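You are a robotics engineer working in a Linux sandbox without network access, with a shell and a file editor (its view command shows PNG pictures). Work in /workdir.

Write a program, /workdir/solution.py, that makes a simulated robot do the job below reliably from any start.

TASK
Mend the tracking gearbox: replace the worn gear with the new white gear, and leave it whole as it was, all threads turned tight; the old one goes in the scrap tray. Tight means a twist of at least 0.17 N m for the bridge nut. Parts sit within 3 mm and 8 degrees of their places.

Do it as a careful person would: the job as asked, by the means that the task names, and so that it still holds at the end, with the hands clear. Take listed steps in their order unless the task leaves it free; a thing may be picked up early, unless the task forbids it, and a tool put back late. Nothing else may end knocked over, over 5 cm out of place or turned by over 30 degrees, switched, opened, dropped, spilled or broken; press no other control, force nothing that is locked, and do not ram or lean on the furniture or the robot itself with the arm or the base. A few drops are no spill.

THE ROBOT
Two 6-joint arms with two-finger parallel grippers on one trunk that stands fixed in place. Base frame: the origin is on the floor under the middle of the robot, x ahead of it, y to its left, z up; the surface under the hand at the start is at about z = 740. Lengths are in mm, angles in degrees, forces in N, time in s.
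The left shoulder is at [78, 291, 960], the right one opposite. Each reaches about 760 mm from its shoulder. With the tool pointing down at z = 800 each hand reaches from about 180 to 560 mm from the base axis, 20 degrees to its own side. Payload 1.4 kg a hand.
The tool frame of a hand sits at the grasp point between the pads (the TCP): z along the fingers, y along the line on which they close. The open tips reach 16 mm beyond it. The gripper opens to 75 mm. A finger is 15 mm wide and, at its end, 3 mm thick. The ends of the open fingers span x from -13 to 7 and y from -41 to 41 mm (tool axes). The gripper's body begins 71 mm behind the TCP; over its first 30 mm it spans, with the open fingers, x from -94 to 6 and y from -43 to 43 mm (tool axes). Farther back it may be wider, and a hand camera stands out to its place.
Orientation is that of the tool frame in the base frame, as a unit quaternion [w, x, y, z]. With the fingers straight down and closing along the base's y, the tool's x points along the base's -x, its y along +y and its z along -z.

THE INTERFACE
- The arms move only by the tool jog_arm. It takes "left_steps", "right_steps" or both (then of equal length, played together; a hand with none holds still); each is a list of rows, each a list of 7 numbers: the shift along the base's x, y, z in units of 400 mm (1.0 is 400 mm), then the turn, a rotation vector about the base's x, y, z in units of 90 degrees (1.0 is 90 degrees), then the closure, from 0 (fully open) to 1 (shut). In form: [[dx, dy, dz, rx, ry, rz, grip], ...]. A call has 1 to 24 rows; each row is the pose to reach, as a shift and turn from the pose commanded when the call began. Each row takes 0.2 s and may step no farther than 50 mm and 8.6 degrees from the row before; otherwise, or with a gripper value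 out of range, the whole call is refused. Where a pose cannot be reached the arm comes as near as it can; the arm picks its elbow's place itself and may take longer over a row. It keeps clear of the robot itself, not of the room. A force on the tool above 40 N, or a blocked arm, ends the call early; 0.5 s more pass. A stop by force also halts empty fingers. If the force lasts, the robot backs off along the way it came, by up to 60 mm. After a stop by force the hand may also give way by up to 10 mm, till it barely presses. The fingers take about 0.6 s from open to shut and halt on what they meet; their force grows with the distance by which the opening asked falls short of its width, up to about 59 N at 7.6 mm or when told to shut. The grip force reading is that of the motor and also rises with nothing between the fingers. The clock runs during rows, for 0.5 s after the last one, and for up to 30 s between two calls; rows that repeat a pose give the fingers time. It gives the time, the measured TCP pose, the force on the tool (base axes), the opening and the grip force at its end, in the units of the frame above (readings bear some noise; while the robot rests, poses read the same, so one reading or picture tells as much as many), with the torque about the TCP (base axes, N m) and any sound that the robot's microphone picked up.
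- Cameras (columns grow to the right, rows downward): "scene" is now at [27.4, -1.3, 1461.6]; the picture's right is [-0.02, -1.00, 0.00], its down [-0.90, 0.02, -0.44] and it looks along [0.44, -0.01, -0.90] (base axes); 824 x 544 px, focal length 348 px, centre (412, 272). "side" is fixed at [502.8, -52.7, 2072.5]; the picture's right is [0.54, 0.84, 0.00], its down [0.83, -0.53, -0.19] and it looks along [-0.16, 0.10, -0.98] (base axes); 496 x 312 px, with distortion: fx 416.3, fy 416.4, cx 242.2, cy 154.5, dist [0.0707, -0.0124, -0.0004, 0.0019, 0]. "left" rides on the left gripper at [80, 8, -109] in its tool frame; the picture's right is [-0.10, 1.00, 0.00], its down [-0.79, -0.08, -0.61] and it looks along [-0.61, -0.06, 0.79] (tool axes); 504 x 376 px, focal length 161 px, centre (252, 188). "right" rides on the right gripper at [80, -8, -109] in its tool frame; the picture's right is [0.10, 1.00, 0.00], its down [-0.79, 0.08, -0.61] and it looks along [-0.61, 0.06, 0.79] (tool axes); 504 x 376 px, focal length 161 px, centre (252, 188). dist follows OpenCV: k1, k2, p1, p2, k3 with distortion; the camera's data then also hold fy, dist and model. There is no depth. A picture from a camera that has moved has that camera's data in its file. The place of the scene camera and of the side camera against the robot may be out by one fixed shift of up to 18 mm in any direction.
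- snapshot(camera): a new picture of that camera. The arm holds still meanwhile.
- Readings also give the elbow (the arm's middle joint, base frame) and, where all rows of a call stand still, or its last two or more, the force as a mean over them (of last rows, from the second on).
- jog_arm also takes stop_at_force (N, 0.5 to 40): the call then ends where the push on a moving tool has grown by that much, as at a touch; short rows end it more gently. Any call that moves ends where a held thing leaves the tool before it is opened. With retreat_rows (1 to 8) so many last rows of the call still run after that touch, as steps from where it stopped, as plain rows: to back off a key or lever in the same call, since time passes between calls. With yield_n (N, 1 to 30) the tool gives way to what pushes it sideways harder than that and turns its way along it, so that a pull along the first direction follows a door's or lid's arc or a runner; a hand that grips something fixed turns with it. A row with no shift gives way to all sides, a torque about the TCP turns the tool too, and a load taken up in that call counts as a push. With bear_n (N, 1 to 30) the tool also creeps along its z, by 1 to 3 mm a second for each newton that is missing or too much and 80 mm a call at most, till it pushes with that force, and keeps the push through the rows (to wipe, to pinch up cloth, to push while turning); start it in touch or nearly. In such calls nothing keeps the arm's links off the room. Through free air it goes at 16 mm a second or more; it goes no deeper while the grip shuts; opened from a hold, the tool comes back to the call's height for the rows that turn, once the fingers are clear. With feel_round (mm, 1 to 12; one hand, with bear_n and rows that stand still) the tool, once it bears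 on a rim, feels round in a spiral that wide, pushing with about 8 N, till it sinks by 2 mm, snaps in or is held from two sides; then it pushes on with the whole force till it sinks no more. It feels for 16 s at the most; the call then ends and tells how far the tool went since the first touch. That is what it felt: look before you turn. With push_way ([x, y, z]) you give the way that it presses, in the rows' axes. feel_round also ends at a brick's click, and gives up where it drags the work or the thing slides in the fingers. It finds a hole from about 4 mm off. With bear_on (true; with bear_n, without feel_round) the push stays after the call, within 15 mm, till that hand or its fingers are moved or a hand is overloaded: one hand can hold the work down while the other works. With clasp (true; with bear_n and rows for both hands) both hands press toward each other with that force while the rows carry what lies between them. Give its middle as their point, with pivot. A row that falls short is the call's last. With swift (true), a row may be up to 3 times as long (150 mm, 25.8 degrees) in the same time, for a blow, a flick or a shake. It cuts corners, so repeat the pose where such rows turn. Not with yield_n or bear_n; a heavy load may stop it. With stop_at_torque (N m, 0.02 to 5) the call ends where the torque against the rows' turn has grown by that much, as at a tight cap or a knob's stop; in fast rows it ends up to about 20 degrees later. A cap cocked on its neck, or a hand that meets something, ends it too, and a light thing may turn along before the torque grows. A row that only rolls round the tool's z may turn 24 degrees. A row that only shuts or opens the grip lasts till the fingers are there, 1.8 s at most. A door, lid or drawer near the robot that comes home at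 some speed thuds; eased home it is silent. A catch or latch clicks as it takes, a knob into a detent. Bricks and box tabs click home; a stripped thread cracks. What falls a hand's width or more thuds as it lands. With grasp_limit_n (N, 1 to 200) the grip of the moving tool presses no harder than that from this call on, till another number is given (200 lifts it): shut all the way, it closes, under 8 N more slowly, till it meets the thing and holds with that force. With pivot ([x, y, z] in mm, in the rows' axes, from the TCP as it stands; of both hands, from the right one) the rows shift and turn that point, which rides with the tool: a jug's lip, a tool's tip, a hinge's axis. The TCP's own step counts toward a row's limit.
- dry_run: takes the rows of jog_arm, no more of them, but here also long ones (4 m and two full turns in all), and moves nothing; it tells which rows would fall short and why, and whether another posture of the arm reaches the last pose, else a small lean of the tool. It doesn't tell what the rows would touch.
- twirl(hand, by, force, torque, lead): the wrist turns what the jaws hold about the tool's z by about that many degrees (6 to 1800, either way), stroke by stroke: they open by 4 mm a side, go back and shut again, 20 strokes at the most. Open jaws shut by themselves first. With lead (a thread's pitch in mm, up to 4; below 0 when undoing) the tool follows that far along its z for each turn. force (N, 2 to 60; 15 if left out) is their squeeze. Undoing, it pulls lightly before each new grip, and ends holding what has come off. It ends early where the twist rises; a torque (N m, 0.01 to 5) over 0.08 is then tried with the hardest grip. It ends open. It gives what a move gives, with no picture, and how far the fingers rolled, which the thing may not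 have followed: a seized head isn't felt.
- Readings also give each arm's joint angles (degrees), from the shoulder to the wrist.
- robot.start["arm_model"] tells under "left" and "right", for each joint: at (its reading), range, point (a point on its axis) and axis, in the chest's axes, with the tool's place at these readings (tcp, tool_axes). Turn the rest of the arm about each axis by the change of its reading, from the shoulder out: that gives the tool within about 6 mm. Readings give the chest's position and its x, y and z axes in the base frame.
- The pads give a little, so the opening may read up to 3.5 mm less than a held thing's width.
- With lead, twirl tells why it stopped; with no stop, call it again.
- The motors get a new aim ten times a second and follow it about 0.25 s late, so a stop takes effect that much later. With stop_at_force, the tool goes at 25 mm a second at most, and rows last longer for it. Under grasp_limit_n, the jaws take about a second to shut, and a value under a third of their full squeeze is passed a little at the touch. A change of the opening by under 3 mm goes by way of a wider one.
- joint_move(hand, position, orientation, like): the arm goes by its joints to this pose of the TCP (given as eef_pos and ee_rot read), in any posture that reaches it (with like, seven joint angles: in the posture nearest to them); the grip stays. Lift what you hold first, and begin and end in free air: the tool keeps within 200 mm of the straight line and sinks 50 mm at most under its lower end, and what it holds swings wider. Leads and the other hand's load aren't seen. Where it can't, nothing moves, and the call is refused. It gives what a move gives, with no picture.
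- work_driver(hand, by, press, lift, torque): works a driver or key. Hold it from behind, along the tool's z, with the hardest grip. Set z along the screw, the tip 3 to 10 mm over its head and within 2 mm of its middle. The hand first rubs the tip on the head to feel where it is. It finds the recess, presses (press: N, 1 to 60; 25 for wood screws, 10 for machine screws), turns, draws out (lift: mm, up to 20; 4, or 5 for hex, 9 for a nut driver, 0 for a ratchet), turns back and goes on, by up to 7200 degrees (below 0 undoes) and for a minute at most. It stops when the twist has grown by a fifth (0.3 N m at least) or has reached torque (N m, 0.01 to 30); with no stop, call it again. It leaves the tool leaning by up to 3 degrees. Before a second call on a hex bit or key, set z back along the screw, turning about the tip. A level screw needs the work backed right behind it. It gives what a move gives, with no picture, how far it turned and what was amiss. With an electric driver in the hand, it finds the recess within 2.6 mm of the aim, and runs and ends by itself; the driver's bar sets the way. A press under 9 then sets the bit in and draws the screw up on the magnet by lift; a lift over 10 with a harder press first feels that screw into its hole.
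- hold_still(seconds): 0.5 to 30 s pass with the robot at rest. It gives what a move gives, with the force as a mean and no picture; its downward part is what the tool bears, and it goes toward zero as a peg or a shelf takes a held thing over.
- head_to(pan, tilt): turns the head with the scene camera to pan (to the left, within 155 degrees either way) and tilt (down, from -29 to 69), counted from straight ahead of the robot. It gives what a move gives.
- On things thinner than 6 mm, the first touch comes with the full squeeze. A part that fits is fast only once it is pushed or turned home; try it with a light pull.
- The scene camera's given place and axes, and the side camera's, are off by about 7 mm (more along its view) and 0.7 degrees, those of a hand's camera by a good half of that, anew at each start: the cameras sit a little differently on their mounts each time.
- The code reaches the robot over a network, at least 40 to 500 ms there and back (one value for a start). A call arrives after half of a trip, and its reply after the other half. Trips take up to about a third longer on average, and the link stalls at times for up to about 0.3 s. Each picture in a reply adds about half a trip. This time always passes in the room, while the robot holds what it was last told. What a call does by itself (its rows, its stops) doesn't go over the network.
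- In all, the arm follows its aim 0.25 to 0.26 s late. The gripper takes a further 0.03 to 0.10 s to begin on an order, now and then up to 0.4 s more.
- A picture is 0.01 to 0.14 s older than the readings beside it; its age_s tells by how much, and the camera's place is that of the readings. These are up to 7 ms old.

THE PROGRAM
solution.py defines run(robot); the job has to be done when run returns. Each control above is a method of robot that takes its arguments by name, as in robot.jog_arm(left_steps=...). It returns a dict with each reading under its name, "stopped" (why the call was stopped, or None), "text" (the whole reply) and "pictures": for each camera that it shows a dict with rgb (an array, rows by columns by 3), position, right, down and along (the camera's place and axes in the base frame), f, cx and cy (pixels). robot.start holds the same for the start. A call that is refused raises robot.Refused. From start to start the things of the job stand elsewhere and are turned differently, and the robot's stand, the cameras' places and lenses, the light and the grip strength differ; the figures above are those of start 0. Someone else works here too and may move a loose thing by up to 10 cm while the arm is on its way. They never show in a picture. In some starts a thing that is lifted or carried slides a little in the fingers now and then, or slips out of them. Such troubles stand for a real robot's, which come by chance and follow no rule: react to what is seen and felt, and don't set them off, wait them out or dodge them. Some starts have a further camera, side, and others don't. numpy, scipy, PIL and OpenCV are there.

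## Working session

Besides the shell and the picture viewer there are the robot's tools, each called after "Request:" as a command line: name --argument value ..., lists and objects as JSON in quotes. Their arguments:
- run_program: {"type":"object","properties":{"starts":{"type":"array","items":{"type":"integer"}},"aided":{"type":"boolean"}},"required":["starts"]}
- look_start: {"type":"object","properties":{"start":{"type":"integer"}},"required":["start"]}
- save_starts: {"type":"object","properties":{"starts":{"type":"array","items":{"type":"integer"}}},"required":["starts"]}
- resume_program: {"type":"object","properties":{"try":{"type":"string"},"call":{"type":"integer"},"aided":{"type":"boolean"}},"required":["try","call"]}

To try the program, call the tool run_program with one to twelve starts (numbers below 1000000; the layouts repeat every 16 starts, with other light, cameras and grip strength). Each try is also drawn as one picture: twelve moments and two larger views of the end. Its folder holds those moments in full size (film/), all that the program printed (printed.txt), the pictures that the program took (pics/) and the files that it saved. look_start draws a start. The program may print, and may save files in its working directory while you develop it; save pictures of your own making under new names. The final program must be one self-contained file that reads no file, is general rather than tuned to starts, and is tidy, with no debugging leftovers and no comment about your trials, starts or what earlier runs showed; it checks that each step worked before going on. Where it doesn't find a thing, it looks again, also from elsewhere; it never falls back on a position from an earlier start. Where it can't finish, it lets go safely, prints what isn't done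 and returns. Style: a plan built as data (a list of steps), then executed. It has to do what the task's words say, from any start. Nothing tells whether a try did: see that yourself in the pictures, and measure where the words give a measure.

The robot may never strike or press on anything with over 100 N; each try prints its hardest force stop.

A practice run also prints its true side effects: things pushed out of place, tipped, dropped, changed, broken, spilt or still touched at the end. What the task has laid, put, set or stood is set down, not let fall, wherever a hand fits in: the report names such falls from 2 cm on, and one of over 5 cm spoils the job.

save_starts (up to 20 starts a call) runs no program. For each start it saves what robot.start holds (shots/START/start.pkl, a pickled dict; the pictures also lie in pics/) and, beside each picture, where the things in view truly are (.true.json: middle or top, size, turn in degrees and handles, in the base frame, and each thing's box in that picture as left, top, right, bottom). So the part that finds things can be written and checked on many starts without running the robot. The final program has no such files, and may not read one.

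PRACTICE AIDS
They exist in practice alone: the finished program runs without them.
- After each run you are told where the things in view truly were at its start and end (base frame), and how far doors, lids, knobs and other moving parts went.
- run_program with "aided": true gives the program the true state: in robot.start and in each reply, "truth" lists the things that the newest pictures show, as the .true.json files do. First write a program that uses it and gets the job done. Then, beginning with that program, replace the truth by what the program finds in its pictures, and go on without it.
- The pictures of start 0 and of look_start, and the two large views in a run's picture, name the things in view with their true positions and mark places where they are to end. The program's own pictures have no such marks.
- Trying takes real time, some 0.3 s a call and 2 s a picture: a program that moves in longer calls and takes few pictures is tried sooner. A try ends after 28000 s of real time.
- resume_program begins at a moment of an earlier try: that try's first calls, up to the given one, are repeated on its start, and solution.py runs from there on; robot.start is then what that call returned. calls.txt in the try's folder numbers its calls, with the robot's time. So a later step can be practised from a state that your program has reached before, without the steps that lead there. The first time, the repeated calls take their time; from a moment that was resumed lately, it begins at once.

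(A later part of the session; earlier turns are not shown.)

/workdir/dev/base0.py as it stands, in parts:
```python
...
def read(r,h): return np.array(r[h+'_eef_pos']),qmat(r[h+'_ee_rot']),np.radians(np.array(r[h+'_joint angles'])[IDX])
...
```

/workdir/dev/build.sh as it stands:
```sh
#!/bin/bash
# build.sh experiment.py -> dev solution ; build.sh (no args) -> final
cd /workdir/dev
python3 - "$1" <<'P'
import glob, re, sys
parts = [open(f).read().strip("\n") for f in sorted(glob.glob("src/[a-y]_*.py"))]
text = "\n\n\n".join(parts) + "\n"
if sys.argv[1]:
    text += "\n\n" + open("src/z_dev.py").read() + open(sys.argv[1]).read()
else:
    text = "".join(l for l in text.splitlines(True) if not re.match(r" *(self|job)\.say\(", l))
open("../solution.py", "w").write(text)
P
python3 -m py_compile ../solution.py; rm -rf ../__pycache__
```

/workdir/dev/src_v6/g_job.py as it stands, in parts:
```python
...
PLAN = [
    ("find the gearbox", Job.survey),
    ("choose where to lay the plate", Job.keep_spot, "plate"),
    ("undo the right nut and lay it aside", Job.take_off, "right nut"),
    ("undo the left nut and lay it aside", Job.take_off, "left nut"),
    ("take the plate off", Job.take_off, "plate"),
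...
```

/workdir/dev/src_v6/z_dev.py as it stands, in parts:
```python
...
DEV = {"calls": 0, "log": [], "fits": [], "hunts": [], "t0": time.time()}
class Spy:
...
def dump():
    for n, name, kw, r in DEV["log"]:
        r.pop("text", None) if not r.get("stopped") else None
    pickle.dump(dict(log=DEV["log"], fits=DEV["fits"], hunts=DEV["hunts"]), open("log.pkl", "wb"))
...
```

View /workdir/pics/z.png

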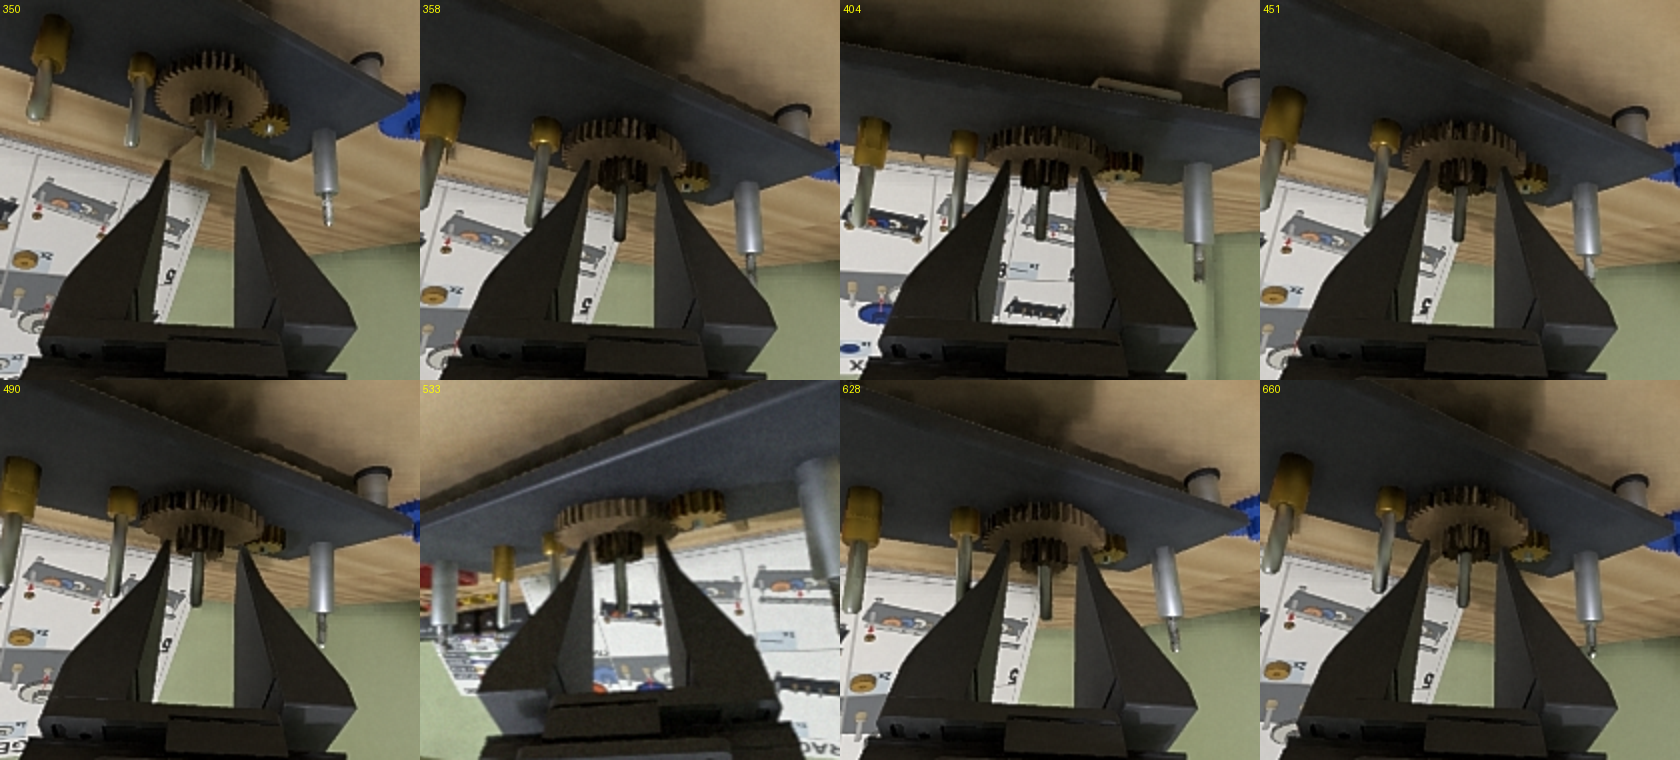

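```bash
cd /workdir/dev; cat exp/bind.py; cat > exp/first.py <<'E'
import traceback, sys
_run = run
del PLAN[8:]
def run(robot):
    out = sys.stdout; sys.stdout = open("trace.txt", "w", buffering=1)
    try: _run(Spy(robot))
    except Exception: traceback.print_exc(file=sys.stdout)
    finally:
        dump(); sys.stdout = out
        print(open("trace.txt").read().strip().split("\n")[-1][:200], DEV.get("time"), DEV.get("troubles"))
E
./build.sh exp/first.py; grep -h "slide worn" ../runs/020_start{51,52,59}/trace.txt ../runs/018_start{19,27,35,36,43}/trace.txt ../runs/016*/trace.txt 2>/dev/null | cut -c1-170 | head -40
```

```text
import traceback
def main(robot):
    job = Job(robot); n = start_number(); name = "right nut"; kind = KINDS[name]
    job.carry_out(Job.survey)
    swing = job.get_round(name); hand = job.hand
    print("SWING", hand.side, swing.grip.lean, swing.low, swing.middle, swing.high)
    job.swing_to(name, swing.high)
    while job.seated[name] < 0.25:
        job.swing_to(name, swing.low); job.stroke(name, swing.high)
    for up in (0, 3, -2, 5, 0, 3):
        while job.seated[name] < 0.55:
            job.swing_to(name, swing.low); job.stroke(name, swing.high)
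        place = shift(z=up) @ job.seat(name, 0.4)
        yaw, last = min(swing.high, swing.middle + 70) - 8, max(swing.low, swing.middle - 70)
        def at(yaw):
            hand.follow(hand.path([job.grip.pose(place, kind, yaw)]) * 6, touching=True)
            corner = apply(inverse(job.seat(name)) @ hand.tool, [(6, s * hand.gap / 2, 14) for s in (-1, 1)])[:, 2].min()
            return "%d:%.2f/%.1f" % (yaw - swing.middle, hand.torque, corner)
        job.swing_to(name, yaw + 8); out = [at(yaw + 4), at(yaw), "|"]; hand.follow([0.0]); job.unsettle(); y0 = job.yaw_on(name)
        for step in [4] * 6 + [10] * 11:
            yaw -= step
            if yaw < last: break
            out.append(at(yaw))
            if hand.torque > 0.6 or hand.gap < 20: break
        job.seated[name] -= (y0 - job.yaw_on(name)) / 360
        print("PASS up", up, " ".join(out), "count %.2f" % job.seated[name], truth_of(job, name)[:40])
    job.withdraw()
def run(robot):
    out = sys.stdout; sys.stdout = open("trace.txt", "w", buffering=1)
    try: main(Spy(robot))
    except Exception: traceback.print_exc(file=sys.stdout)
    finally:
        dump(); sys.stdout = out
        print(open("trace.txt").read().strip().split("\n")[-1][:100])
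  349 slide worn gear 17.33 15.74 [ 0.4 -0.5 -1.5  0.1  0.3  0. ] L gap 17.1 Fz -3 Mz -0.05 | true [ 0 24 57] yaw -88 tilt 1 err [ 0.3 -0.5  0.7] mytilt 0.5
  350 slide worn gear 34.67 31.38 [-0.2  0.6 -3.2  0.   0.3 -0.2] L gap 17.1 Fz -3 Mz 0.07 | true [ 0 24 73] yaw -88 tilt 1 err [-0.3  0.5  0.4] mytilt 0.6
  351 slide worn gear 52.0 49.0 [ 0.6  1.2 -2.9  0.1  0.5  0.1] L gap 17.1 Fz -3 Mz -0.05 | true [ 0 24 91] yaw -88 tilt 1 err [ 0.5  1.2 -0. ] mytilt 0.7
  279 slide worn gear 17.33 16.5 [ 0.8  1.2 -0.8  0.1  0.4  0.2] L gap 17.5 Fz -4 Mz 0.02 | true [ 0 24 58] yaw -86 tilt 0 err [0.9 1.6 0.5] mytilt 0.4
  280 slide worn gear 34.67 32.87 [ 0.1 -0.1 -1.8  0.   0.2 -0.1] L gap 17.5 Fz -3 Mz 0.04 | true [ 0 23 75] yaw -87 tilt 0 err [ 0.2  1.3 -0.1] mytilt 0.2
  281 slide worn gear 52.0 50.38 [ 0.9  0.2 -1.6  0.1  0.1  0. ] L gap 17.5 Fz -2 Mz 0.04 | true [ 0 23 92] yaw -87 tilt 0 err [1.  1.6 0.4] mytilt 0.1
  348 slide worn gear 17.33 11.43 [ 0.3 -0.8 -5.8 -0.5  0.2 -0.1] R gap 17.3 Fz -3 Mz 0.01 | true [ 0 24 53] yaw -86 tilt 1 err [ 0.1 -0.7  0.4] mytilt 0.6
  349 slide worn gear 34.67 26.42 [ 0.6 -0.9 -8.2 -0.5  0.2 -0.3] R gap 17.3 Fz -3 Mz 0.04 | true [ 0 24 68] yaw -86 tilt 1 err [ 0.4 -0.8  0.4] mytilt 0.6
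  351 slide worn gear 34.67 34.65 [ 0.8 -1.3 -0.  -0.3 -0.1 -0.1] R gap 17.3 Fz -1 Mz 0.01 | true [ 0 24 76] yaw -86 tilt 1 err [ 0.8 -1.2  0.7] mytilt 0.4
  352 slide worn gear 52.0 49.85 [ 0.7 -0.5 -2.1 -0.5  0.1 -0.3] R gap 17.3 Fz -3 Mz 0.00 | true [ 0 24 92] yaw -86 tilt 1 err [ 0.6 -0.5 -0.2] mytilt 0.5
  306 slide worn gear 17.33 12.63 [-0.1  0.4 -4.6  0.3  0.4  0. ] L gap 17.4 Fz -2 Mz -0.02 | true [ 0 24 54] yaw -84 tilt 0 err [-0.1  0.9  0.6] mytilt 0.6
  307 slide worn gear 34.67 30.64 [ 0.2  0.3 -3.9  0.3  0.6  0.1] L gap 17.4 Fz -3 Mz 0.03 | true [ 0 24 72] yaw -84 tilt 0 err [0.2 0.8 0.6] mytilt 0.7
  308 slide worn gear 52.0 46.3 [-0.3  0.4 -5.5  0.5  1.   0.1] L gap 17.4 Fz -2 Mz 0.03 | true [-1 24 88] yaw -84 tilt 1 err [0.6 1.  0.3] mytilt 1.1
  303 slide worn gear 17.33 13.93 [-0.2  0.5 -3.4  0.1  0.2  0.1] L gap 17.3 Fz -2 Mz -0.01 | true [ 0 24 56] yaw -87 tilt 0 err [-0.5 -0.1 -0.1] mytilt 0.3
  304 slide worn gear 34.67 32.01 [-0.4  0.4 -2.6  0.   0.1  0.1] L gap 17.3 Fz -3 Mz 0.00 | true [ 0 24 73] yaw -87 tilt 0 err [-0.6 -0.3  1. ] mytilt 0.2
  305 slide worn gear 52.0 49.38 [-1.  -0.3 -2.5  0.3  0.3 -0.1] L gap 17.3 Fz -2 Mz 0.00 | true [-1 24 91] yaw -87 tilt 0 err [-0.3 -0.9  0.4] mytilt 0.5
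  302 slide worn gear 17.33 15.71 [ 0.3  0.1 -1.6  0.1  0.2  0.1] L gap 17.3 Fz -2 Mz -0.01 | true [ 1 24 58] yaw -86 tilt 0 err [-0.7  0.4 -0.3] mytilt 0.3
  303 slide worn gear 34.67 33.42 [ 0.4 -0.3 -1.2  0.1  0.2  0. ] L gap 17.3 Fz -3 Mz -0.01 | true [ 1 24 75] yaw -86 tilt 0 err [-0.6 -0.1  0.4] mytilt 0.3
  304 slide worn gear 52.0 49.79 [-0.4 -0.2 -2.1  0.2  0.3  0. ] L gap 17.3 Fz -3 Mz -0.02 | true [ 0 24 92] yaw -86 tilt 0 err [-0.4  0.1 -0.2] mytilt 0.4
  370 slide worn gear 17.33 11.91 [ 0.  -0.7 -5.3 -0.4  0.5 -0.1] R gap 17.3 Fz -2 Mz 0.03 | true [ 0 24 53] yaw -85 tilt 1 err [-0.2 -0.7  0.9] mytilt 0.6
  371 slide worn gear 34.67 30.61 [ 0.6 -0.2 -4.  -0.3  0.3  0. ] R gap 17.3 Fz -1 Mz -0.01 | true [ 0 25 72] yaw -85 tilt 0 err [ 0.4 -1.1  0.6] mytilt 0.4
  372 slide worn gear 52.0 46.12 [-0.2 -1.  -5.8 -0.6  0.5 -0. ] R gap 17.3 Fz -1 Mz 0.06 | true [-1 24 87] yaw -85 tilt 1 err [ 0.6 -1.   1.1] mytilt 0.8
  273 slide worn gear 17.33 12.48 [-0.2 -0.5 -4.8 -0.3  0.4 -0.1] R gap 17.5 Fz -1 Mz -0.01 | true [-1 24 54] yaw -88 tilt 0 err [ 0.5 -0.5  0.5] mytilt 0.5
  274 slide worn gear 34.67 30.32 [ 0.  -0.2 -4.3 -0.4  0.5 -0.1] R gap 17.5 Fz -3 Mz 0.00 | true [ 0 24 72] yaw -88 tilt 0 err [-0.2 -0.2  0.3] mytilt 0.6
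  275 slide worn gear 52.0 48.76 [ 0.8  0.8 -3.2 -0.1  0.3 -0. ] R gap 17.5 Fz -0 Mz 0.00 | true [ 1 25 91] yaw -88 tilt 0 err [-0.4 -0.1 -0.2] mytilt 0.3
  269 slide worn gear 17.34 12.38 [ 0.9 -0.5 -4.9 -0.1  0.2 -0. ] R gap 17.4 Fz -1 Mz 0.03 | true [ 0 24 54] yaw -88 tilt 0 err [0.8 0.  0.4] mytilt 0.4
  270 slide worn gear 34.67 28.19 [ 0.2 -0.6 -6.5 -0.3  0.2 -0. ] R gap 17.4 Fz -2 Mz 0.01 | true [ 0 23 70] yaw -88 tilt 0 err [0.1 0.8 0.2] mytilt 0.2
  272 slide worn gear 34.67 33.56 [-1.2  1.3 -1.1 -0.1  0.1  0.2] R gap 17.4 Fz -2 Mz -0.02 | true [ 0 24 76] yaw -88 tilt 0 err [-1.3  1.8 -0.4] mytilt 0.3
  273 slide worn gear 52.0 45.57 [-0.7 -1.3 -6.4 -0.1  0.5 -0.1] R gap 17.4 Fz -2 Mz -0.06 | true [-2 23 88] yaw -88 tilt 1 err [ 1.1  0.2 -0.4] mytilt 0.6
  275 slide worn gear 52.0 50.49 [-0.7  0.5 -1.5  0.1  0.2  0.1] R gap 17.4 Fz -2 Mz 0.00 | true [ 0 24 93] yaw -88 tilt 1 err [-0.8  1.1 -0.5] mytilt 0.6
  301 slide worn gear 17.33 14.46 [-0.   1.2 -2.9  0.2  0.   0.1] L gap 17.3 Fz -3 Mz 0.01 | true [ 0 24 56] yaw -88 tilt 0 err [-0.1  0.9  0.5] mytilt 0.1
  302 slide worn gear 34.67 32.4 [-0.3  0.7 -2.3  0.2 -0.   0.1] L gap 17.3 Fz -2 Mz -0.01 | true [ 0 24 74] yaw -88 tilt 0 err [-0.4  0.4  0.4] mytilt 0.1
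  303 slide worn gear 52.0 48.91 [-1.   0.1 -3.1 -0.2  0.2 -0.2] L gap 17.3 Fz -4 Mz -0.02 | true [-2 22 91] yaw -88 tilt 0 err [ 0.9  1.7 -0.1] mytilt 0.4
  264 slide worn gear 17.33 15.3 [-0.3  0.4 -2.   0.   0.   0.1] L gap 17.3 Fz -2 Mz 0.03 | true [ 0 24 57] yaw -89 tilt 0 err [-0.5  0.1  0.3] mytilt 0.1
  265 slide worn gear 34.67 33.83 [-0.1 -0.  -0.8 -0.   0.   0. ] L gap 17.3 Fz -3 Mz 0.01 | true [ 0 24 75] yaw -89 tilt 0 err [-0.2 -0.4  0.8] mytilt 0.1
  266 slide worn gear 52.0 50.28 [-0.9  0.5 -1.7  0.   0.1  0.1] L gap 17.3 Fz -3 Mz 0.04 | true [-1 24 92] yaw -89 tilt 0 err [-0.   0.1  0.3] mytilt 0.1
  247 slide worn gear 17.33 16.17 [-0.1  0.1 -1.1 -0.1  0.1  0. ] L gap 17.4 Fz -3 Mz 0.03 | true [ 0 24 58] yaw -85 tilt 1 err [-0.   0.3  0.2] mytilt 0.1
  248 slide worn gear 34.67 33.39 [-0.2  0.8 -1.3  0.1  0.1  0.1] L gap 17.4 Fz -2 Mz 0.02 | true [ 0 24 75] yaw -85 tilt 1 err [-0.2  0.9  0.4] mytilt 0.1
  249 slide worn gear 52.0 51.56 [-0.7 -0.7 -0.4 -0.1  0.1  0.1] L gap 17.4 Fz -3 Mz -0.04 | true [ 0 23 94] yaw -85 tilt 1 err [-0.6  0.5 -0.4] mytilt 0.1
  269 slide worn gear 17.33 10.91 [-0.1 -0.7 -6.4 -0.3  0.3  0. ] R gap 17.5 Fz -2 Mz 0.03 | true [ 0 23 52] yaw -85 tilt 1 err [-0.3  0.6  0.9] mytilt 0.5
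```

Request:
run_program --starts '[107,123,139,115]' --aided true

```text
start 107: the program ran to its end; ended at 1221 s after 550 calls; force stops 0; side effects: none; picture: runs/022_start107/film.png
truly, at the start (base frame, mm): white gear middle [392.0, -71.0, 757.0], turned -90.0 degrees; blue gear middle [525.0, 47.0, 800.0], turned -86.0 degrees; orange gear middle [525.0, 9.0, 809.0], turned -86.0 degrees; bridge plate middle [525.0, 60.0, 823.0], turned -90.0 degrees; bridge nut middle [525.0, 165.0, 833.0], turned -90.0 degrees; bridge nut middle [525.0, -45.0, 833.0], turned -90.0 degrees; worn gear middle [525.0, 84.0, 791.0], turned -86.0 degrees; scrap tray top [545.0, -153.0, 753.0], turned 148.0 degrees; gearbox chassis middle [525.0, 60.0, 794.0], turned -90.0 degrees; scrap tray middle [545.0, -153.0, 761.0], turned 148.0 degrees; gearbox board middle [555.0, 60.0, 749.0], turned -90.0 degrees
truly, at the end (base frame, mm): white gear middle [392.0, -71.0, 757.0], turned -90.0 degrees; blue gear middle [501.0, 241.0, 758.0], turned -65.0 degrees; orange gear middle [430.0, 320.0, 758.0], turned -49.0 degrees; bridge plate middle [420.0, 121.0, 752.0], turned -90.0 degrees; bridge nut middle [449.0, 261.0, 756.0], turned -14.0 degrees; bridge nut middle [420.0, -178.0, 756.0], turned 148.0 degrees; worn gear middle [547.0, -151.0, 762.0], turned -92.0 degrees; scrap tray top [545.0, -153.0, 753.0], turned 148.0 degrees; scrap tray middle [545.0, -153.0, 761.0], turned 148.0 degrees; gearbox chassis middle [525.0, 60.0, 794.0], turned -90.0 degrees; gearbox board middle [555.0, 60.0, 749.0], turned -90.0 degrees; yellow lead middle [713.0, -398.0, 743.0]; gearbox leaflet middle [846.0, -2.0, 873.0], turned -94.0 degrees; yellow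 plug middle [828.0, -366.0, 747.0], turned -90.0 degrees; yellow plug middle [828.0, -430.0, 747.0], turned -90.0 degrees; red lead middle [713.0, -523.0, 743.0]
The gearbox is mended. 1219.9 [(107, 'the right nut is not between the fingers'), (406, 'the worn gear sticks on its pin'), (449, 'the worn gear sticks on its pin')]

start 123: the program ran to its end; ended at 1020 s after 521 calls; force stops 0; side effects: none; picture: runs/022_start123/film.png
truly, at the start (base frame, mm): white gear middle [392.0, -71.0, 757.0], turned -90.0 degrees; blue gear middle [525.0, 46.0, 800.0], turned -86.0 degrees; orange gear middle [525.0, 9.0, 809.0], turned -86.0 degrees; bridge plate middle [525.0, 60.0, 823.0], turned -90.0 degrees; bridge nut middle [525.0, 165.0, 833.0], turned -90.0 degrees; bridge nut middle [525.0, -45.0, 833.0], turned -90.0 degrees; worn gear middle [525.0, 84.0, 791.0], turned -86.0 degrees; scrap tray top [545.0, -153.0, 753.0], turned 148.0 degrees; gearbox chassis middle [525.0, 60.0, 794.0], turned -90.0 degrees; gearbox board middle [555.0, 60.0, 749.0], turned -90.0 degrees; scrap tray middle [545.0, -153.0, 761.0], turned 148.0 degrees
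truly, at the end (base frame, mm): white gear middle [392.0, -71.0, 757.0], turned -90.0 degrees; blue gear middle [427.0, 320.0, 758.0], turned -53.0 degrees; orange gear middle [433.0, -198.0, 758.0], turned -102.0 degrees; bridge plate middle [417.0, 120.0, 752.0], turned -90.0 degrees; bridge nut middle [452.0, 260.0, 756.0], turned -4.0 degrees; bridge nut middle [417.0, -139.0, 756.0], turned -48.0 degrees; worn gear middle [547.0, -154.0, 762.0], turned -91.0 degrees; scrap tray top [545.0, -153.0, 753.0], turned 148.0 degrees; scrap tray middle [545.0, -153.0, 761.0], turned 148.0 degrees; gearbox chassis middle [525.0, 60.0, 794.0], turned -90.0 degrees; gearbox board middle [555.0, 60.0, 749.0], turned -90.0 degrees; yellow lead middle [713.0, -398.0, 743.0]; gearbox leaflet middle [846.0, -2.0, 873.0], turned -94.0 degrees; yellow plug middle [827.0, -366.0, 747.0], turned -90.0 degrees; yellow plug middle [827.0, -430.0, 747.0], turned -90.0 degrees; red lead middle [713.0, -523.0, 743.0]
The gearbox is mended. 1019.6 [(258, 'the orange gear sticks on its pin'), (359, 'the worn gear sticks on its pin'), (409, 'the worn gear sticks on its pin')]

start 139: the program ran to its end; ended at 718 s after 327 calls; force stops 0; side effects: none; picture: runs/022_start139/film.png
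truly, at the start (base frame, mm): white gear middle [392.0, -71.0, 757.0], turned -90.0 degrees; blue gear middle [525.0, 47.0, 800.0], turned -86.0 degrees; orange gear middle [525.0, 9.0, 809.0], turned -86.0 degrees; bridge plate middle [525.0, 60.0, 823.0], turned -90.0 degrees; bridge nut middle [525.0, 165.0, 833.0], turned -90.0 degrees; bridge nut middle [525.0, -45.0, 833.0], turned -90.0 degrees; worn gear middle [525.0, 84.0, 791.0], turned -86.0 degrees; scrap tray top [545.0, -153.0, 753.0], turned 148.0 degrees; gearbox chassis middle [525.0, 60.0, 794.0], turned -90.0 degrees; scrap tray middle [545.0, -153.0, 761.0], turned 148.0 degrees; gearbox board middle [555.0, 60.0, 749.0], turned -90.0 degrees
truly, at the end (base frame, mm): white gear middle [392.0, -71.0, 757.0], turned -90.0 degrees; blue gear middle [500.0, 241.0, 758.0], turned -65.0 degrees; orange gear middle [428.0, 320.0, 758.0], turned -50.0 degrees; bridge plate middle [419.0, 100.0, 752.0], turned -90.0 degrees; bridge nut middle [450.0, 261.0, 756.0], turned 0.0 degrees; bridge nut middle [419.0, -139.0, 756.0], turned -48.0 degrees; worn gear middle [548.0, -153.0, 762.0], turned -91.0 degrees; scrap tray top [545.0, -153.0, 753.0], turned 148.0 degrees; scrap tray middle [545.0, -153.0, 761.0], turned 148.0 degrees; gearbox chassis middle [525.0, 60.0, 794.0], turned -90.0 degrees; gearbox board middle [555.0, 60.0, 749.0], turned -90.0 degrees; yellow lead middle [713.0, -398.0, 743.0]; gearbox leaflet middle [846.0, -2.0, 873.0], turned -94.0 degrees; yellow plug middle [828.0, -366.0, 747.0], turned -90.0 degrees; yellow plug middle [828.0, -430.0, 747.0], turned -90.0 degrees; red lead middle [713.0, -523.0, 743.0]
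The gearbox is mended. 717.1 None

start 115: the program ran to its end; ended at 716 s after 349 calls; force stops 0; side effects: none; picture: runs/022_start115/film.png
truly, at the start (base frame, mm): white gear middle [390.0, 133.0, 757.0], turned 74.0 degrees; blue gear middle [525.0, 96.0, 800.0], turned -86.0 degrees; orange gear middle [525.0, 59.0, 809.0], turned -86.0 degrees; bridge plate middle [525.0, 110.0, 823.0], turned -90.0 degrees; bridge nut middle [525.0, 215.0, 833.0], turned -90.0 degrees; bridge nut middle [525.0, 5.0, 833.0], turned -90.0 degrees; worn gear middle [525.0, 134.0, 791.0], turned -86.0 degrees; scrap tray top [478.0, -175.0, 753.0], turned -97.0 degrees; scrap tray middle [478.0, -175.0, 761.0], turned -97.0 degrees; gearbox chassis middle [525.0, 110.0, 794.0], turned -90.0 degrees; gearbox board middle [555.0, 110.0, 749.0], turned -90.0 degrees
truly, at the end (base frame, mm): white gear middle [390.0, 133.0, 757.0], turned 74.0 degrees; blue gear middle [431.0, -5.0, 758.0], turned -104.0 degrees; orange gear middle [431.0, 71.0, 758.0], turned -90.0 degrees; bridge plate middle [442.0, 269.0, 752.0], turned -90.0 degrees; bridge nut middle [488.0, 309.0, 756.0], turned 1.0 degrees; bridge nut middle [418.0, -71.0, 756.0], turned -55.0 degrees; worn gear middle [480.0, -176.0, 762.0], turned -114.0 degrees; scrap tray top [478.0, -175.0, 753.0], turned -97.0 degrees; scrap tray middle [478.0, -175.0, 761.0], turned -97.0 degrees; gearbox chassis middle [526.0, 110.0, 794.0], turned -90.0 degrees; gearbox board middle [555.0, 110.0, 749.0], turned -90.0 degrees; yellow lead middle [713.0, -348.0, 743.0]; yellow plug middle [827.0, -316.0, 747.0], turned -90.0 degrees; red lead middle [713.0, -473.0, 743.0]; yellow plug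 middle [827.0, -380.0, 747.0], turned -90.0 degrees
The gearbox is mended. 715.9 None
```

```bash
cd /workdir/runs; for s in 107 123; do echo == $s; grep -h "slide \|TROUBLE\|reach worn\|reach orange\|NOTE\|MARK [0-9]" 022_start$s/trace.txt | cut -c1-175; done
```

```text
== 107
MARK 0 find the gearbox: call 5, sim 8 s, real 9 s
MARK 1 choose where to lay the plate: call 5, sim 8 s, real 11 s
  104 slide right nut 22.0 16.45 [-2.2 -0.7 -5.5 -0.3  0.6  0.1] R gap 23.4 Fz -2 Mz -0.02 | true [  -3 -110  101] yaw -40 tilt 1 err [ 0.1  0.2 -0.2] mytilt 1.2
TROUBLE 107 Trouble('the right nut is not between the fingers')
   NOTE 108 stopped in row 1 (right hand): the held thing left the tool; the commanded pose is now the measured one
MARK 2 undo the right nut and lay it aside: call 204, sim 494 s, real 659 s
  286 slide left nut 22.0 24.44 [ 2.  -1.   2.4  0.2  0.1 -0.1] L gap 23.4 Fz -2 Mz 0.00 | true [  5 105 112] yaw -20 tilt 1 err [-2.6 -1.8 -3.2] mytilt 1.1
MARK 3 undo the left nut and lay it aside: call 299, sim 712 s, real 940 s
  310 slide plate 14.0 6.25 [-0.9  0.2 -7.7  0.2  0.4  0. ] L gap 23.1 Fz -2 Mz -0.05 | true [-1  0 80] yaw -90 tilt 2 err [-0.1  0.2  0.3] mytilt 0.2
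  312 slide plate 14.0 9.72 [ 0.5  0.7 -4.2  0.4  0.1  0.2] L gap 23.1 Fz -1 Mz 0.06 | true [ 0  0 83] yaw -90 tilt 1 err [0.4 0.8 0.7] mytilt 0.4
  313 slide plate 28.0 20.78 [-0.4  0.2 -7.1  0.6  0.5 -0.2] L gap 23.1 Fz -3 Mz 0.00 | true [-1  0 94] yaw -90 tilt 2 err [0.3 0.3 0.8] mytilt 0.6
  315 slide plate 28.0 22.21 [-0.3  0.9 -5.7  0.5  0.4  0.1] L gap 23.1 Fz -1 Mz 0.00 | true [-1  0 96] yaw -90 tilt 1 err [0.5 1.  0.2] mytilt 0.5
MARK 4 take the plate off: call 328, sim 768 s, real 999 s
  332 reach orange gear [ -0.9   0.1 -38.4  -0.1   0.4   0. ] L gap 31.8 Fz 2 Mz -0.01 | true [  0 -51  60] yaw -86 tilt 0 err [-0.  0. -0.] mytilt 0.0
  338 reach orange gear [ 0.2 -0.1  0.  -0.1  0.4  0.4] L gap 31.8 Fz 2 Mz -0.05 | true [  0 -51  60] yaw -86 tilt 0 err [-0.  0. -0.] mytilt 0.0
  340 slide orange gear 17.0 14.32 [ 0.3 -0.  -2.6  0.3  0.5  0. ] L gap 17.8 Fz -2 Mz -0.01 | true [  0 -51  74] yaw -86 tilt 1 err [0.2 0.2 0.3] mytilt 0.7
  341 slide orange gear 34.0 27.74 [ 0.4  0.4 -6.1  0.4  0.8  0.1] L gap 17.8 Fz -3 Mz 0.01 | true [  0 -51  87] yaw -86 tilt 2 err [0.2 0.6 0.7] mytilt 1.0
  343 slide orange gear 34.0 29.92 [-2.4 -0.5 -3.9  0.5  0.9  0. ] L gap 17.5 Fz -0 Mz -0.04 | true [ -3 -52  90] yaw -86 tilt 2 err [ 0.5  0.7 -0.1] mytilt 1.0
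MARK 5 take the orange gear off: call 355, sim 818 s, real 1057 s
  366 slide blue gear 14.33 11.47 [ 0.3 -0.2 -2.8  0.1  0.3 -0. ] L gap 17.5 Fz -1 Mz 0.00 | true [  0 -14  62] yaw -86 tilt 0 err [0.2 0.4 0.5] mytilt 0.3
  367 slide blue gear 28.67 23.22 [-0.2  1.2 -5.4  0.1 -0.   0. ] L gap 17.5 Fz -2 Mz 0.01 | true [  0 -13  74] yaw -86 tilt 0 err [-0.1  0.8  0.2] mytilt 0.2
  368 slide blue gear 43.0 37.38 [-3.4  0.8 -5.5  0.4  0.7 -0.1] L gap 17.5 Fz -3 Mz -0.05 | true [ -3 -13  88] yaw -86 tilt 1 err [-0.6  0.5  0.4] mytilt 0.8
MARK 6 take the blue gear off: call 383, sim 865 s, real 1113 s
  388 reach worn gear [ -0.9   0.9 -38.3  -0.    0.2  -0. ] R gap 31.1 Fz 1 Mz 0.01 | true [ 1 24 42] yaw -86 tilt 0 err [-1. -0. -0.] mytilt 0.0
  396 reach worn gear [ 0.  -0.3 -0.2  0.2  0.3 -0.1] R gap 31.1 Fz 3 Mz 0.09 | true [ 1 24 42] yaw -86 tilt 0 err [-1. -0. -0.] mytilt 0.0
  398 slide worn gear 17.33 9.18 [ 0.1 -1.  -8.1 -0.5  0.5 -0. ] R gap 17.1 Fz -2 Mz -0.02 | true [ 0 24 50] yaw -84 tilt 1 err [-0.  -1.1  1.2] mytilt 0.8
  400 slide worn gear 17.33 12.69 [ 0.3 -0.3 -4.6 -0.4  0.4 -0.2] R gap 17.1 Fz -1 Mz -0.02 | true [ 0 24 54] yaw -84 tilt 1 err [ 0.2 -0.4  0.7] mytilt 0.8
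  401 slide worn gear 34.67 25.7 [-0.2 -0.7 -8.9 -0.5  0.5 -0.1] R gap 17.1 Fz -1 Mz -0.05 | true [ 0 24 67] yaw -84 tilt 1 err [-0.4 -0.8  0.7] mytilt 0.9
  403 slide worn gear 34.67 27.09 [-1.6  1.1 -7.5 -0.7  0.4  0.2] R gap 17.1 Fz -1 Mz 0.04 | true [ 0 24 69] yaw -83 tilt 1 err [-1.7  1.   0.1] mytilt 1.1
  405 slide worn gear 34.67 27.34 [-0.5 -0.2 -7.2 -0.7  0.4 -0.2] R gap 17.1 Fz -2 Mz -0.03 | true [ 0 24 69] yaw -84 tilt 1 err [-0.6 -0.4  0.3] mytilt 1.1
TROUBLE 406 Trouble('the worn gear sticks on its pin')
  434 reach worn gear [  0.2  -2.4 -32.4  -0.3  -0.4  -0.1] R gap 31.1 Fz 1 Mz -0.04 | true [ 0 24 42] yaw -84 tilt 0 err [-0. -0. -0.] mytilt 0.0
  442 reach worn gear [-0.5  1.  -0.7  0.4  0.6  0.4] R gap 31.1 Fz 3 Mz 0.04 | true [ 1 24 42] yaw -84 tilt 0 err [-1. -0. -0.] mytilt 0.0
  444 slide worn gear 17.34 7.78 [ 0.  -0.7 -9.5 -0.2  0.2 -0.1] R gap 17.5 Fz -3 Mz 0.01 | true [ 0 24 48] yaw -84 tilt 0 err [ 0.  -1.   1.8] mytilt 0.7
  446 slide worn gear 17.34 6.64 [ -0.2   0.1 -10.6   0.4   0.7  -0.1] R gap 17.5 Fz -2 Mz 0.08 | true [ 0 24 47] yaw -85 tilt 1 err [-0.4 -0.1  1.6] mytilt 0.6
  448 slide worn gear 17.34 7.12 [ -1.    0.5 -10.1  -0.4   0.3   0.2] R gap 17.5 Fz -3 Mz -0.04 | true [ 0 24 48] yaw -84 tilt 0 err [-1.1  0.3  1.1] mytilt 0.9
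TROUBLE 449 Trouble('the worn gear sticks on its pin')
  475 reach worn gear [  7.9   2.3 -43.4  -1.8  -6.3   0.5] R gap 31.5 Fz 2 Mz 0.07 | true [ 0 24 42] yaw -84 tilt 0 err [ 2.6  1.5 -1.8] mytilt 0.2
  488 reach worn gear [-0.3 -2.6 -2.3 -0.1  0.1 -0.1] R gap 31.5 Fz 5 Mz 0.06 | true [ 0 24 42] yaw -82 tilt 0 err [ 4.4  0.6 -1.6] mytilt 0.1
  497 reach worn gear [-3.6 -2.6 -0.5  0.5  0.1 -0.2] R gap 31.5 Fz 6 Mz 0.07 | true [ 1 24 42] yaw -82 tilt 0 err [ 0.2 -1.4 -0.6] mytilt 0.6
  502 reach worn gear [ 1.1  0.9 -1.6 -0.6  0.1  0.1] R gap 31.5 Fz 5 Mz 0.04 | true [ 0 24 42] yaw -84 tilt 0 err [ 3.4 -0.5 -1.6] mytilt 0.1
  521 reach worn gear [  0.3  -0.2 -32.6  -0.1  -0.4  -0.1] R gap 31.1 Fz 1 Mz 0.04 | true [ -61 -282    9] yaw -98 tilt 0 err [ 1.7 -0.6  0.2] mytilt 0.2
  530 reach worn gear [ 1.  -0.4 -0.2 -0.1  0.1 -0.1] R gap 31.1 Fz 1 Mz 0.02 | true [ -61 -282    9] yaw -98 tilt 0 err [ 2.5 -1.   0.1] mytilt 0.1
MARK 7 put the worn gear in the scrap tray: call 550, sim 1220 s, real 1741 s
== 123
MARK 0 find the gearbox: call 5, sim 7 s, real 11 s
MARK 1 choose where to lay the plate: call 5, sim 7 s, real 14 s
  105 slide right nut 22.0 14.7 [-2.8 -1.5 -7.2 -0.2  0.4 -0. ] R gap 23.4 Fz -2 Mz 0.02 | true [  -6 -111   99] yaw -40 tilt 1 err [0.4 0.9 0.1] mytilt 1.0
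  107 slide right nut 22.0 20.66 [-0.8 -0.7 -1.3 -0.2  0.1  0.2] R gap 23.4 Fz -2 Mz -0.01 | true [  -4 -110  105] yaw -40 tilt 0 err [0.4 0.8 0.1] mytilt 0.8
MARK 2 undo the right nut and lay it aside: call 120, sim 290 s, real 430 s
  196 slide left nut 22.0 23.7 [ 1.7 -0.8  1.7  0.2  0.1 -0.1] L gap 23.7 Fz -2 Mz -0.01 | true [  4 105 111] yaw -15 tilt 1 err [-1.  -1.4 -2.9] mytilt 1.2
MARK 3 undo the left nut and lay it aside: call 207, sim 462 s, real 666 s
  221 slide plate 14.0 6.19 [-0.2  0.5 -7.8  0.2  0.3  0. ] L gap 23.0 Fz -3 Mz -0.03 | true [-1  0 80] yaw -90 tilt 1 err [-0.5  0.5  0.2] mytilt 0.3
  223 slide plate 14.0 8.31 [ 0.1  1.1 -5.6  0.5  0.   0.1] L gap 23.0 Fz -2 Mz 0.04 | true [-1  0 82] yaw -90 tilt 1 err [-0.1  1.2  0.3] mytilt 0.5
  224 slide plate 28.0 21.78 [-0.4  1.3 -6.1  0.7  0.4  0.1] L gap 23.0 Fz -3 Mz 0.01 | true [-1  1 95] yaw -90 tilt 1 err [-0.7  0.5  0.8] mytilt 0.8
  226 slide plate 28.0 22.98 [-2.3  0.5 -4.9  0.6  0.8  0.1] L gap 23.0 Fz -2 Mz -0.01 | true [-3  1 97] yaw -90 tilt 1 err [-0.7 -0.4 -0. ] mytilt 0.9
MARK 4 take the plate off: call 239, sim 516 s, real 730 s
  242 reach orange gear [ -2.8   1.7 -42.9  -0.    0.4   0.4] L gap 32.0 Fz 1 Mz -0.02 | true [  0 -51  60] yaw -86 tilt 0 err [-0. -0.  0.] mytilt 0.0
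  251 reach orange gear [-0.4 -1.3 -0.2  0.1 -0.1 -0.2] L gap 32.0 Fz 0 Mz -0.06 | true [  0 -51  60] yaw -86 tilt 0 err [-0. -0.  0.] mytilt 0.0
  253 slide orange gear 17.0 10.73 [-0.6 -0.2 -6.2  0.2  0.4 -0. ] L gap 17.6 Fz -3 Mz -0.04 | true [  0 -51  71] yaw -85 tilt 0 err [-0.8 -0.2 -0.3] mytilt 0.6
  255 slide orange gear 17.0 8.42 [-0.4 -0.  -8.5  0.3  0.5  0.1] L gap 17.6 Fz -2 Mz 0.02 | true [  0 -51  68] yaw -85 tilt 1 err [-0.6 -0.1  0.4] mytilt 0.6
  257 slide orange gear 17.0 10.34 [-0.6 -0.6 -6.6  0.4  0.4 -0.1] L gap 17.6 Fz -2 Mz -0.05 | true [  0 -52  70] yaw -85 tilt 1 err [-0.8  0.3  0.3] mytilt 0.6
TROUBLE 258 Trouble('the orange gear sticks on its pin')
  281 reach orange gear [ -0.9   1.1 -40.5   0.1   0.4   0.4] R gap 31.4 Fz 1 Mz 0.01 | true [  0 -51  60] yaw -85 tilt 0 err [-0. -0.  0.] mytilt 0.0
  288 reach orange gear [ 0.9  0.9 -0.2  0.3 -0.   0.1] R gap 31.4 Fz 3 Mz -0.01 | true [  0 -51  60] yaw -85 tilt 1 err [-0. -0.  0.] mytilt 0.0
  290 slide orange gear 17.0 9.73 [ 0.1 -1.4 -7.2 -0.2  0.3 -0.1] R gap 17.9 Fz -2 Mz 0.00 | true [  0 -51  69] yaw -84 tilt 2 err [-0.1 -1.4  0.7] mytilt 0.4
  292 slide orange gear 17.0 12.6 [ 0.1 -1.1 -4.3 -0.2  0.3 -0.1] R gap 17.9 Fz -2 Mz 0.00 | true [  0 -51  72] yaw -84 tilt 1 err [-0.1 -1.1  0.6] mytilt 0.4
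  293 slide orange gear 34.0 27.38 [-0.5 -0.7 -6.5 -0.2  0.4  0. ] R gap 17.9 Fz -3 Mz -0.03 | true [ -1 -51  87] yaw -84 tilt 1 err [ 0.3 -0.6  0.4] mytilt 0.5
  295 slide orange gear 34.0 35.02 [-2.   2.9  1.   0.1 -0.1  0.5] R gap 17.9 Fz -2 Mz 0.03 | true [ -1 -49  95] yaw -84 tilt 1 err [-1.1  1.1  0. ] mytilt 0.2
MARK 5 take the orange gear off: call 308, sim 639 s, real 899 s
  321 slide blue gear 14.33 7.12 [-0.5  0.3 -7.2  0.   0.5 -0. ] L gap 17.6 Fz -2 Mz -0.01 | true [  0 -14  58] yaw -86 tilt 0 err [-0.4  1.1  0.1] mytilt 0.5
  323 slide blue gear 14.33 10.36 [-0.7 -1.  -3.9  0.4  0.3  0. ] L gap 17.6 Fz -2 Mz 0.00 | true [  0 -14  62] yaw -86 tilt 0 err [-0.6 -0.1 -0.6] mytilt 0.5
  324 slide blue gear 28.67 22.06 [ 0.1  0.5 -6.5  0.4  0.4  0.2] L gap 17.6 Fz -3 Mz 0.00 | true [  0 -14  73] yaw -86 tilt 1 err [0.2 1.4 0.1] mytilt 0.5
  326 slide blue gear 28.67 23.57 [-0.7  0.6 -5.   0.2  0.4  0.1] L gap 17.6 Fz -3 Mz -0.01 | true [  0 -13  75] yaw -86 tilt 0 err [-0.6  0.5 -0.4] mytilt 0.4
  327 slide blue gear 43.0 39.01 [ 0.1 -0.1 -4.   0.1  0.1 -0.1] L gap 17.6 Fz -2 Mz 0.03 | true [  1 -14  90] yaw -86 tilt 0 err [-0.7  0.7  0. ] mytilt 0.1
MARK 6 take the blue gear off: call 340, sim 693 s, real 967 s
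  345 reach worn gear [ -1.3   0.1 -36.7  -0.1   0.1  -0. ] R gap 31.7 Fz 1 Mz 0.03 | true [ 0 24 42] yaw -86 tilt 0 err [-0. -0.  0.] mytilt 0.0
  352 reach worn gear [-0.2 -0.3 -0.5 -0.2  0.1 -0.3] R gap 31.7 Fz 2 Mz 0.04 | true [ 0 24 42] yaw -86 tilt 0 err [-0. -0.  0.] mytilt 0.0
  354 slide worn gear 17.33 10.15 [-0.1 -0.9 -7.1 -0.3  0.2 -0.2] R gap 17.0 Fz -2 Mz -0.01 | true [ 0 24 52] yaw -82 tilt 0 err [-0.3 -0.8  0.2] mytilt 0.3
  356 slide worn gear 17.33 10.88 [-1.2  1.1 -6.4 -0.3  0.2 -0.1] R gap 17.0 Fz -3 Mz -0.02 | true [ 0 24 52] yaw -82 tilt 0 err [-1.4  1.2  0.9] mytilt 0.3
  358 slide worn gear 17.33 10.98 [-1.   0.6 -6.3 -0.5  0.2  0.1] R gap 17.0 Fz -3 Mz 0.04 | true [ 0 24 52] yaw -82 tilt 1 err [-1.2  0.7  1. ] mytilt 0.5
TROUBLE 359 Trouble('the worn gear sticks on its pin')
  386 reach worn gear [  0.3  -1.8 -36.7  -0.2  -0.3   0.1] R gap 31.0 Fz 2 Mz 0.00 | true [ 0 24 42] yaw -82 tilt 0 err [-0. -0.  0.] mytilt 0.0
  399 reach worn gear [-0.9 -1.1 -0.9  0.   0.3 -0.2] R gap 31.0 Fz 4 Mz 0.06 | true [ 0 24 42] yaw -81 tilt 0 err [-0. -0.  0.] mytilt 0.0
  401 slide worn gear 17.33 9.3 [ 0.2 -0.8 -8.   0.1 -0.  -0.1] R gap 17.6 Fz -3 Mz 0.01 | true [ 0 24 50] yaw -78 tilt 0 err [ 0.2 -0.7  1.3] mytilt 0.3
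  403 slide worn gear 17.33 11.47 [-0.3 -0.1 -5.9  0.   0.  -0.1] R gap 17.6 Fz -1 Mz 0.01 | true [ 0 24 53] yaw -78 tilt 0 err [-0.3  0.   0.5] mytilt 0.3
  404 slide worn gear 34.67 25.79 [ 0.2 -1.1 -8.9  0.2  0.  -0.1] R gap 17.6 Fz -2 Mz 0.02 | true [ 0 24 67] yaw -78 tilt 0 err [ 0.2 -1.   0.8] mytilt 0.2
  406 slide worn gear 34.67 28.07 [ 0.2 -0.3 -6.6  0.1  0.1 -0.2] R gap 17.6 Fz -2 Mz 0.01 | true [ 0 24 69] yaw -78 tilt 0 err [ 0.2 -0.3  1.1] mytilt 0.3
  408 slide worn gear 34.67 28.16 [ 0.1 -0.2 -6.5  0.1 -0.1 -0.3] R gap 17.6 Fz -2 Mz -0.01 | true [ 0 24 69] yaw -78 tilt 0 err [ 0.2 -0.1  1.2] mytilt 0.4
TROUBLE 409 Trouble('the worn gear sticks on its pin')
  435 reach worn gear [  3.9   6.8 -39.4  -2.9  -6.4   0.8] R gap 31.4 Fz 1 Mz 0.08 | true [ 0 24 42] yaw -78 tilt 0 err [ 3.3  4.4 -2.3] mytilt 0.1
  442 reach worn gear [-5.2 -7.1  1.8  4.2  0.  -0.1] R gap 31.4 Fz 3 Mz 0.07 | true [ 0 24 42] yaw -78 tilt 0 err [-2.1 -1.3  2.5] mytilt 4.2
  453 reach worn gear [ 6.7  2.6 -4.3 -4.1 -0.2 -0.4] R gap 31.4 Fz 2 Mz 0.03 | true [ 0 24 42] yaw -84 tilt 0 err [ 3.5  1.5 -2.2] mytilt 0.0
  466 reach worn gear [-0.8 -2.4 -2.3 -0.5  0.3 -0.1] R gap 31.4 Fz 4 Mz 0.04 | true [ 0 24 42] yaw -83 tilt 0 err [ 3.2 -0.1 -2. ] mytilt 0.0
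  485 reach worn gear [ -1.1  -1.5 -37.4  -0.1   0.4   0.3] R gap 31.4 Fz 1 Mz 0.02 | true [  97 -279    9] yaw -100 tilt 0 err [ 1.2 -3.1  0.2] mytilt 0.2
  490 reach worn gear [-0.1  2.4 -0.7 -0.1  0.1  0. ] R gap 31.4 Fz 2 Mz 0.03 | true [  97 -279    9] yaw -100 tilt 0 err [ 1.1 -1.5  0.5] mytilt 0.1
  499 reach worn gear [ 2.8 -1.5 -0.2 -0.   0.1 -0.1] R gap 31.4 Fz 2 Mz 0.05 | true [ 100 -278    9] yaw -100 tilt 0 err [ 0.5 -3.8  0.4] mytilt 0.2
  502 reach worn gear [-0.3 -0.9 -0.3  0.3  0.1 -0.2] R gap 31.4 Fz 2 Mz 0.09 | true [ 100 -278    9] yaw -100 tilt 0 err [ 0.7 -3.8  0.3] mytilt 0.1
MARK 7 put the worn gear in the scrap tray: call 521, sim 1020 s, real 1623 s
```

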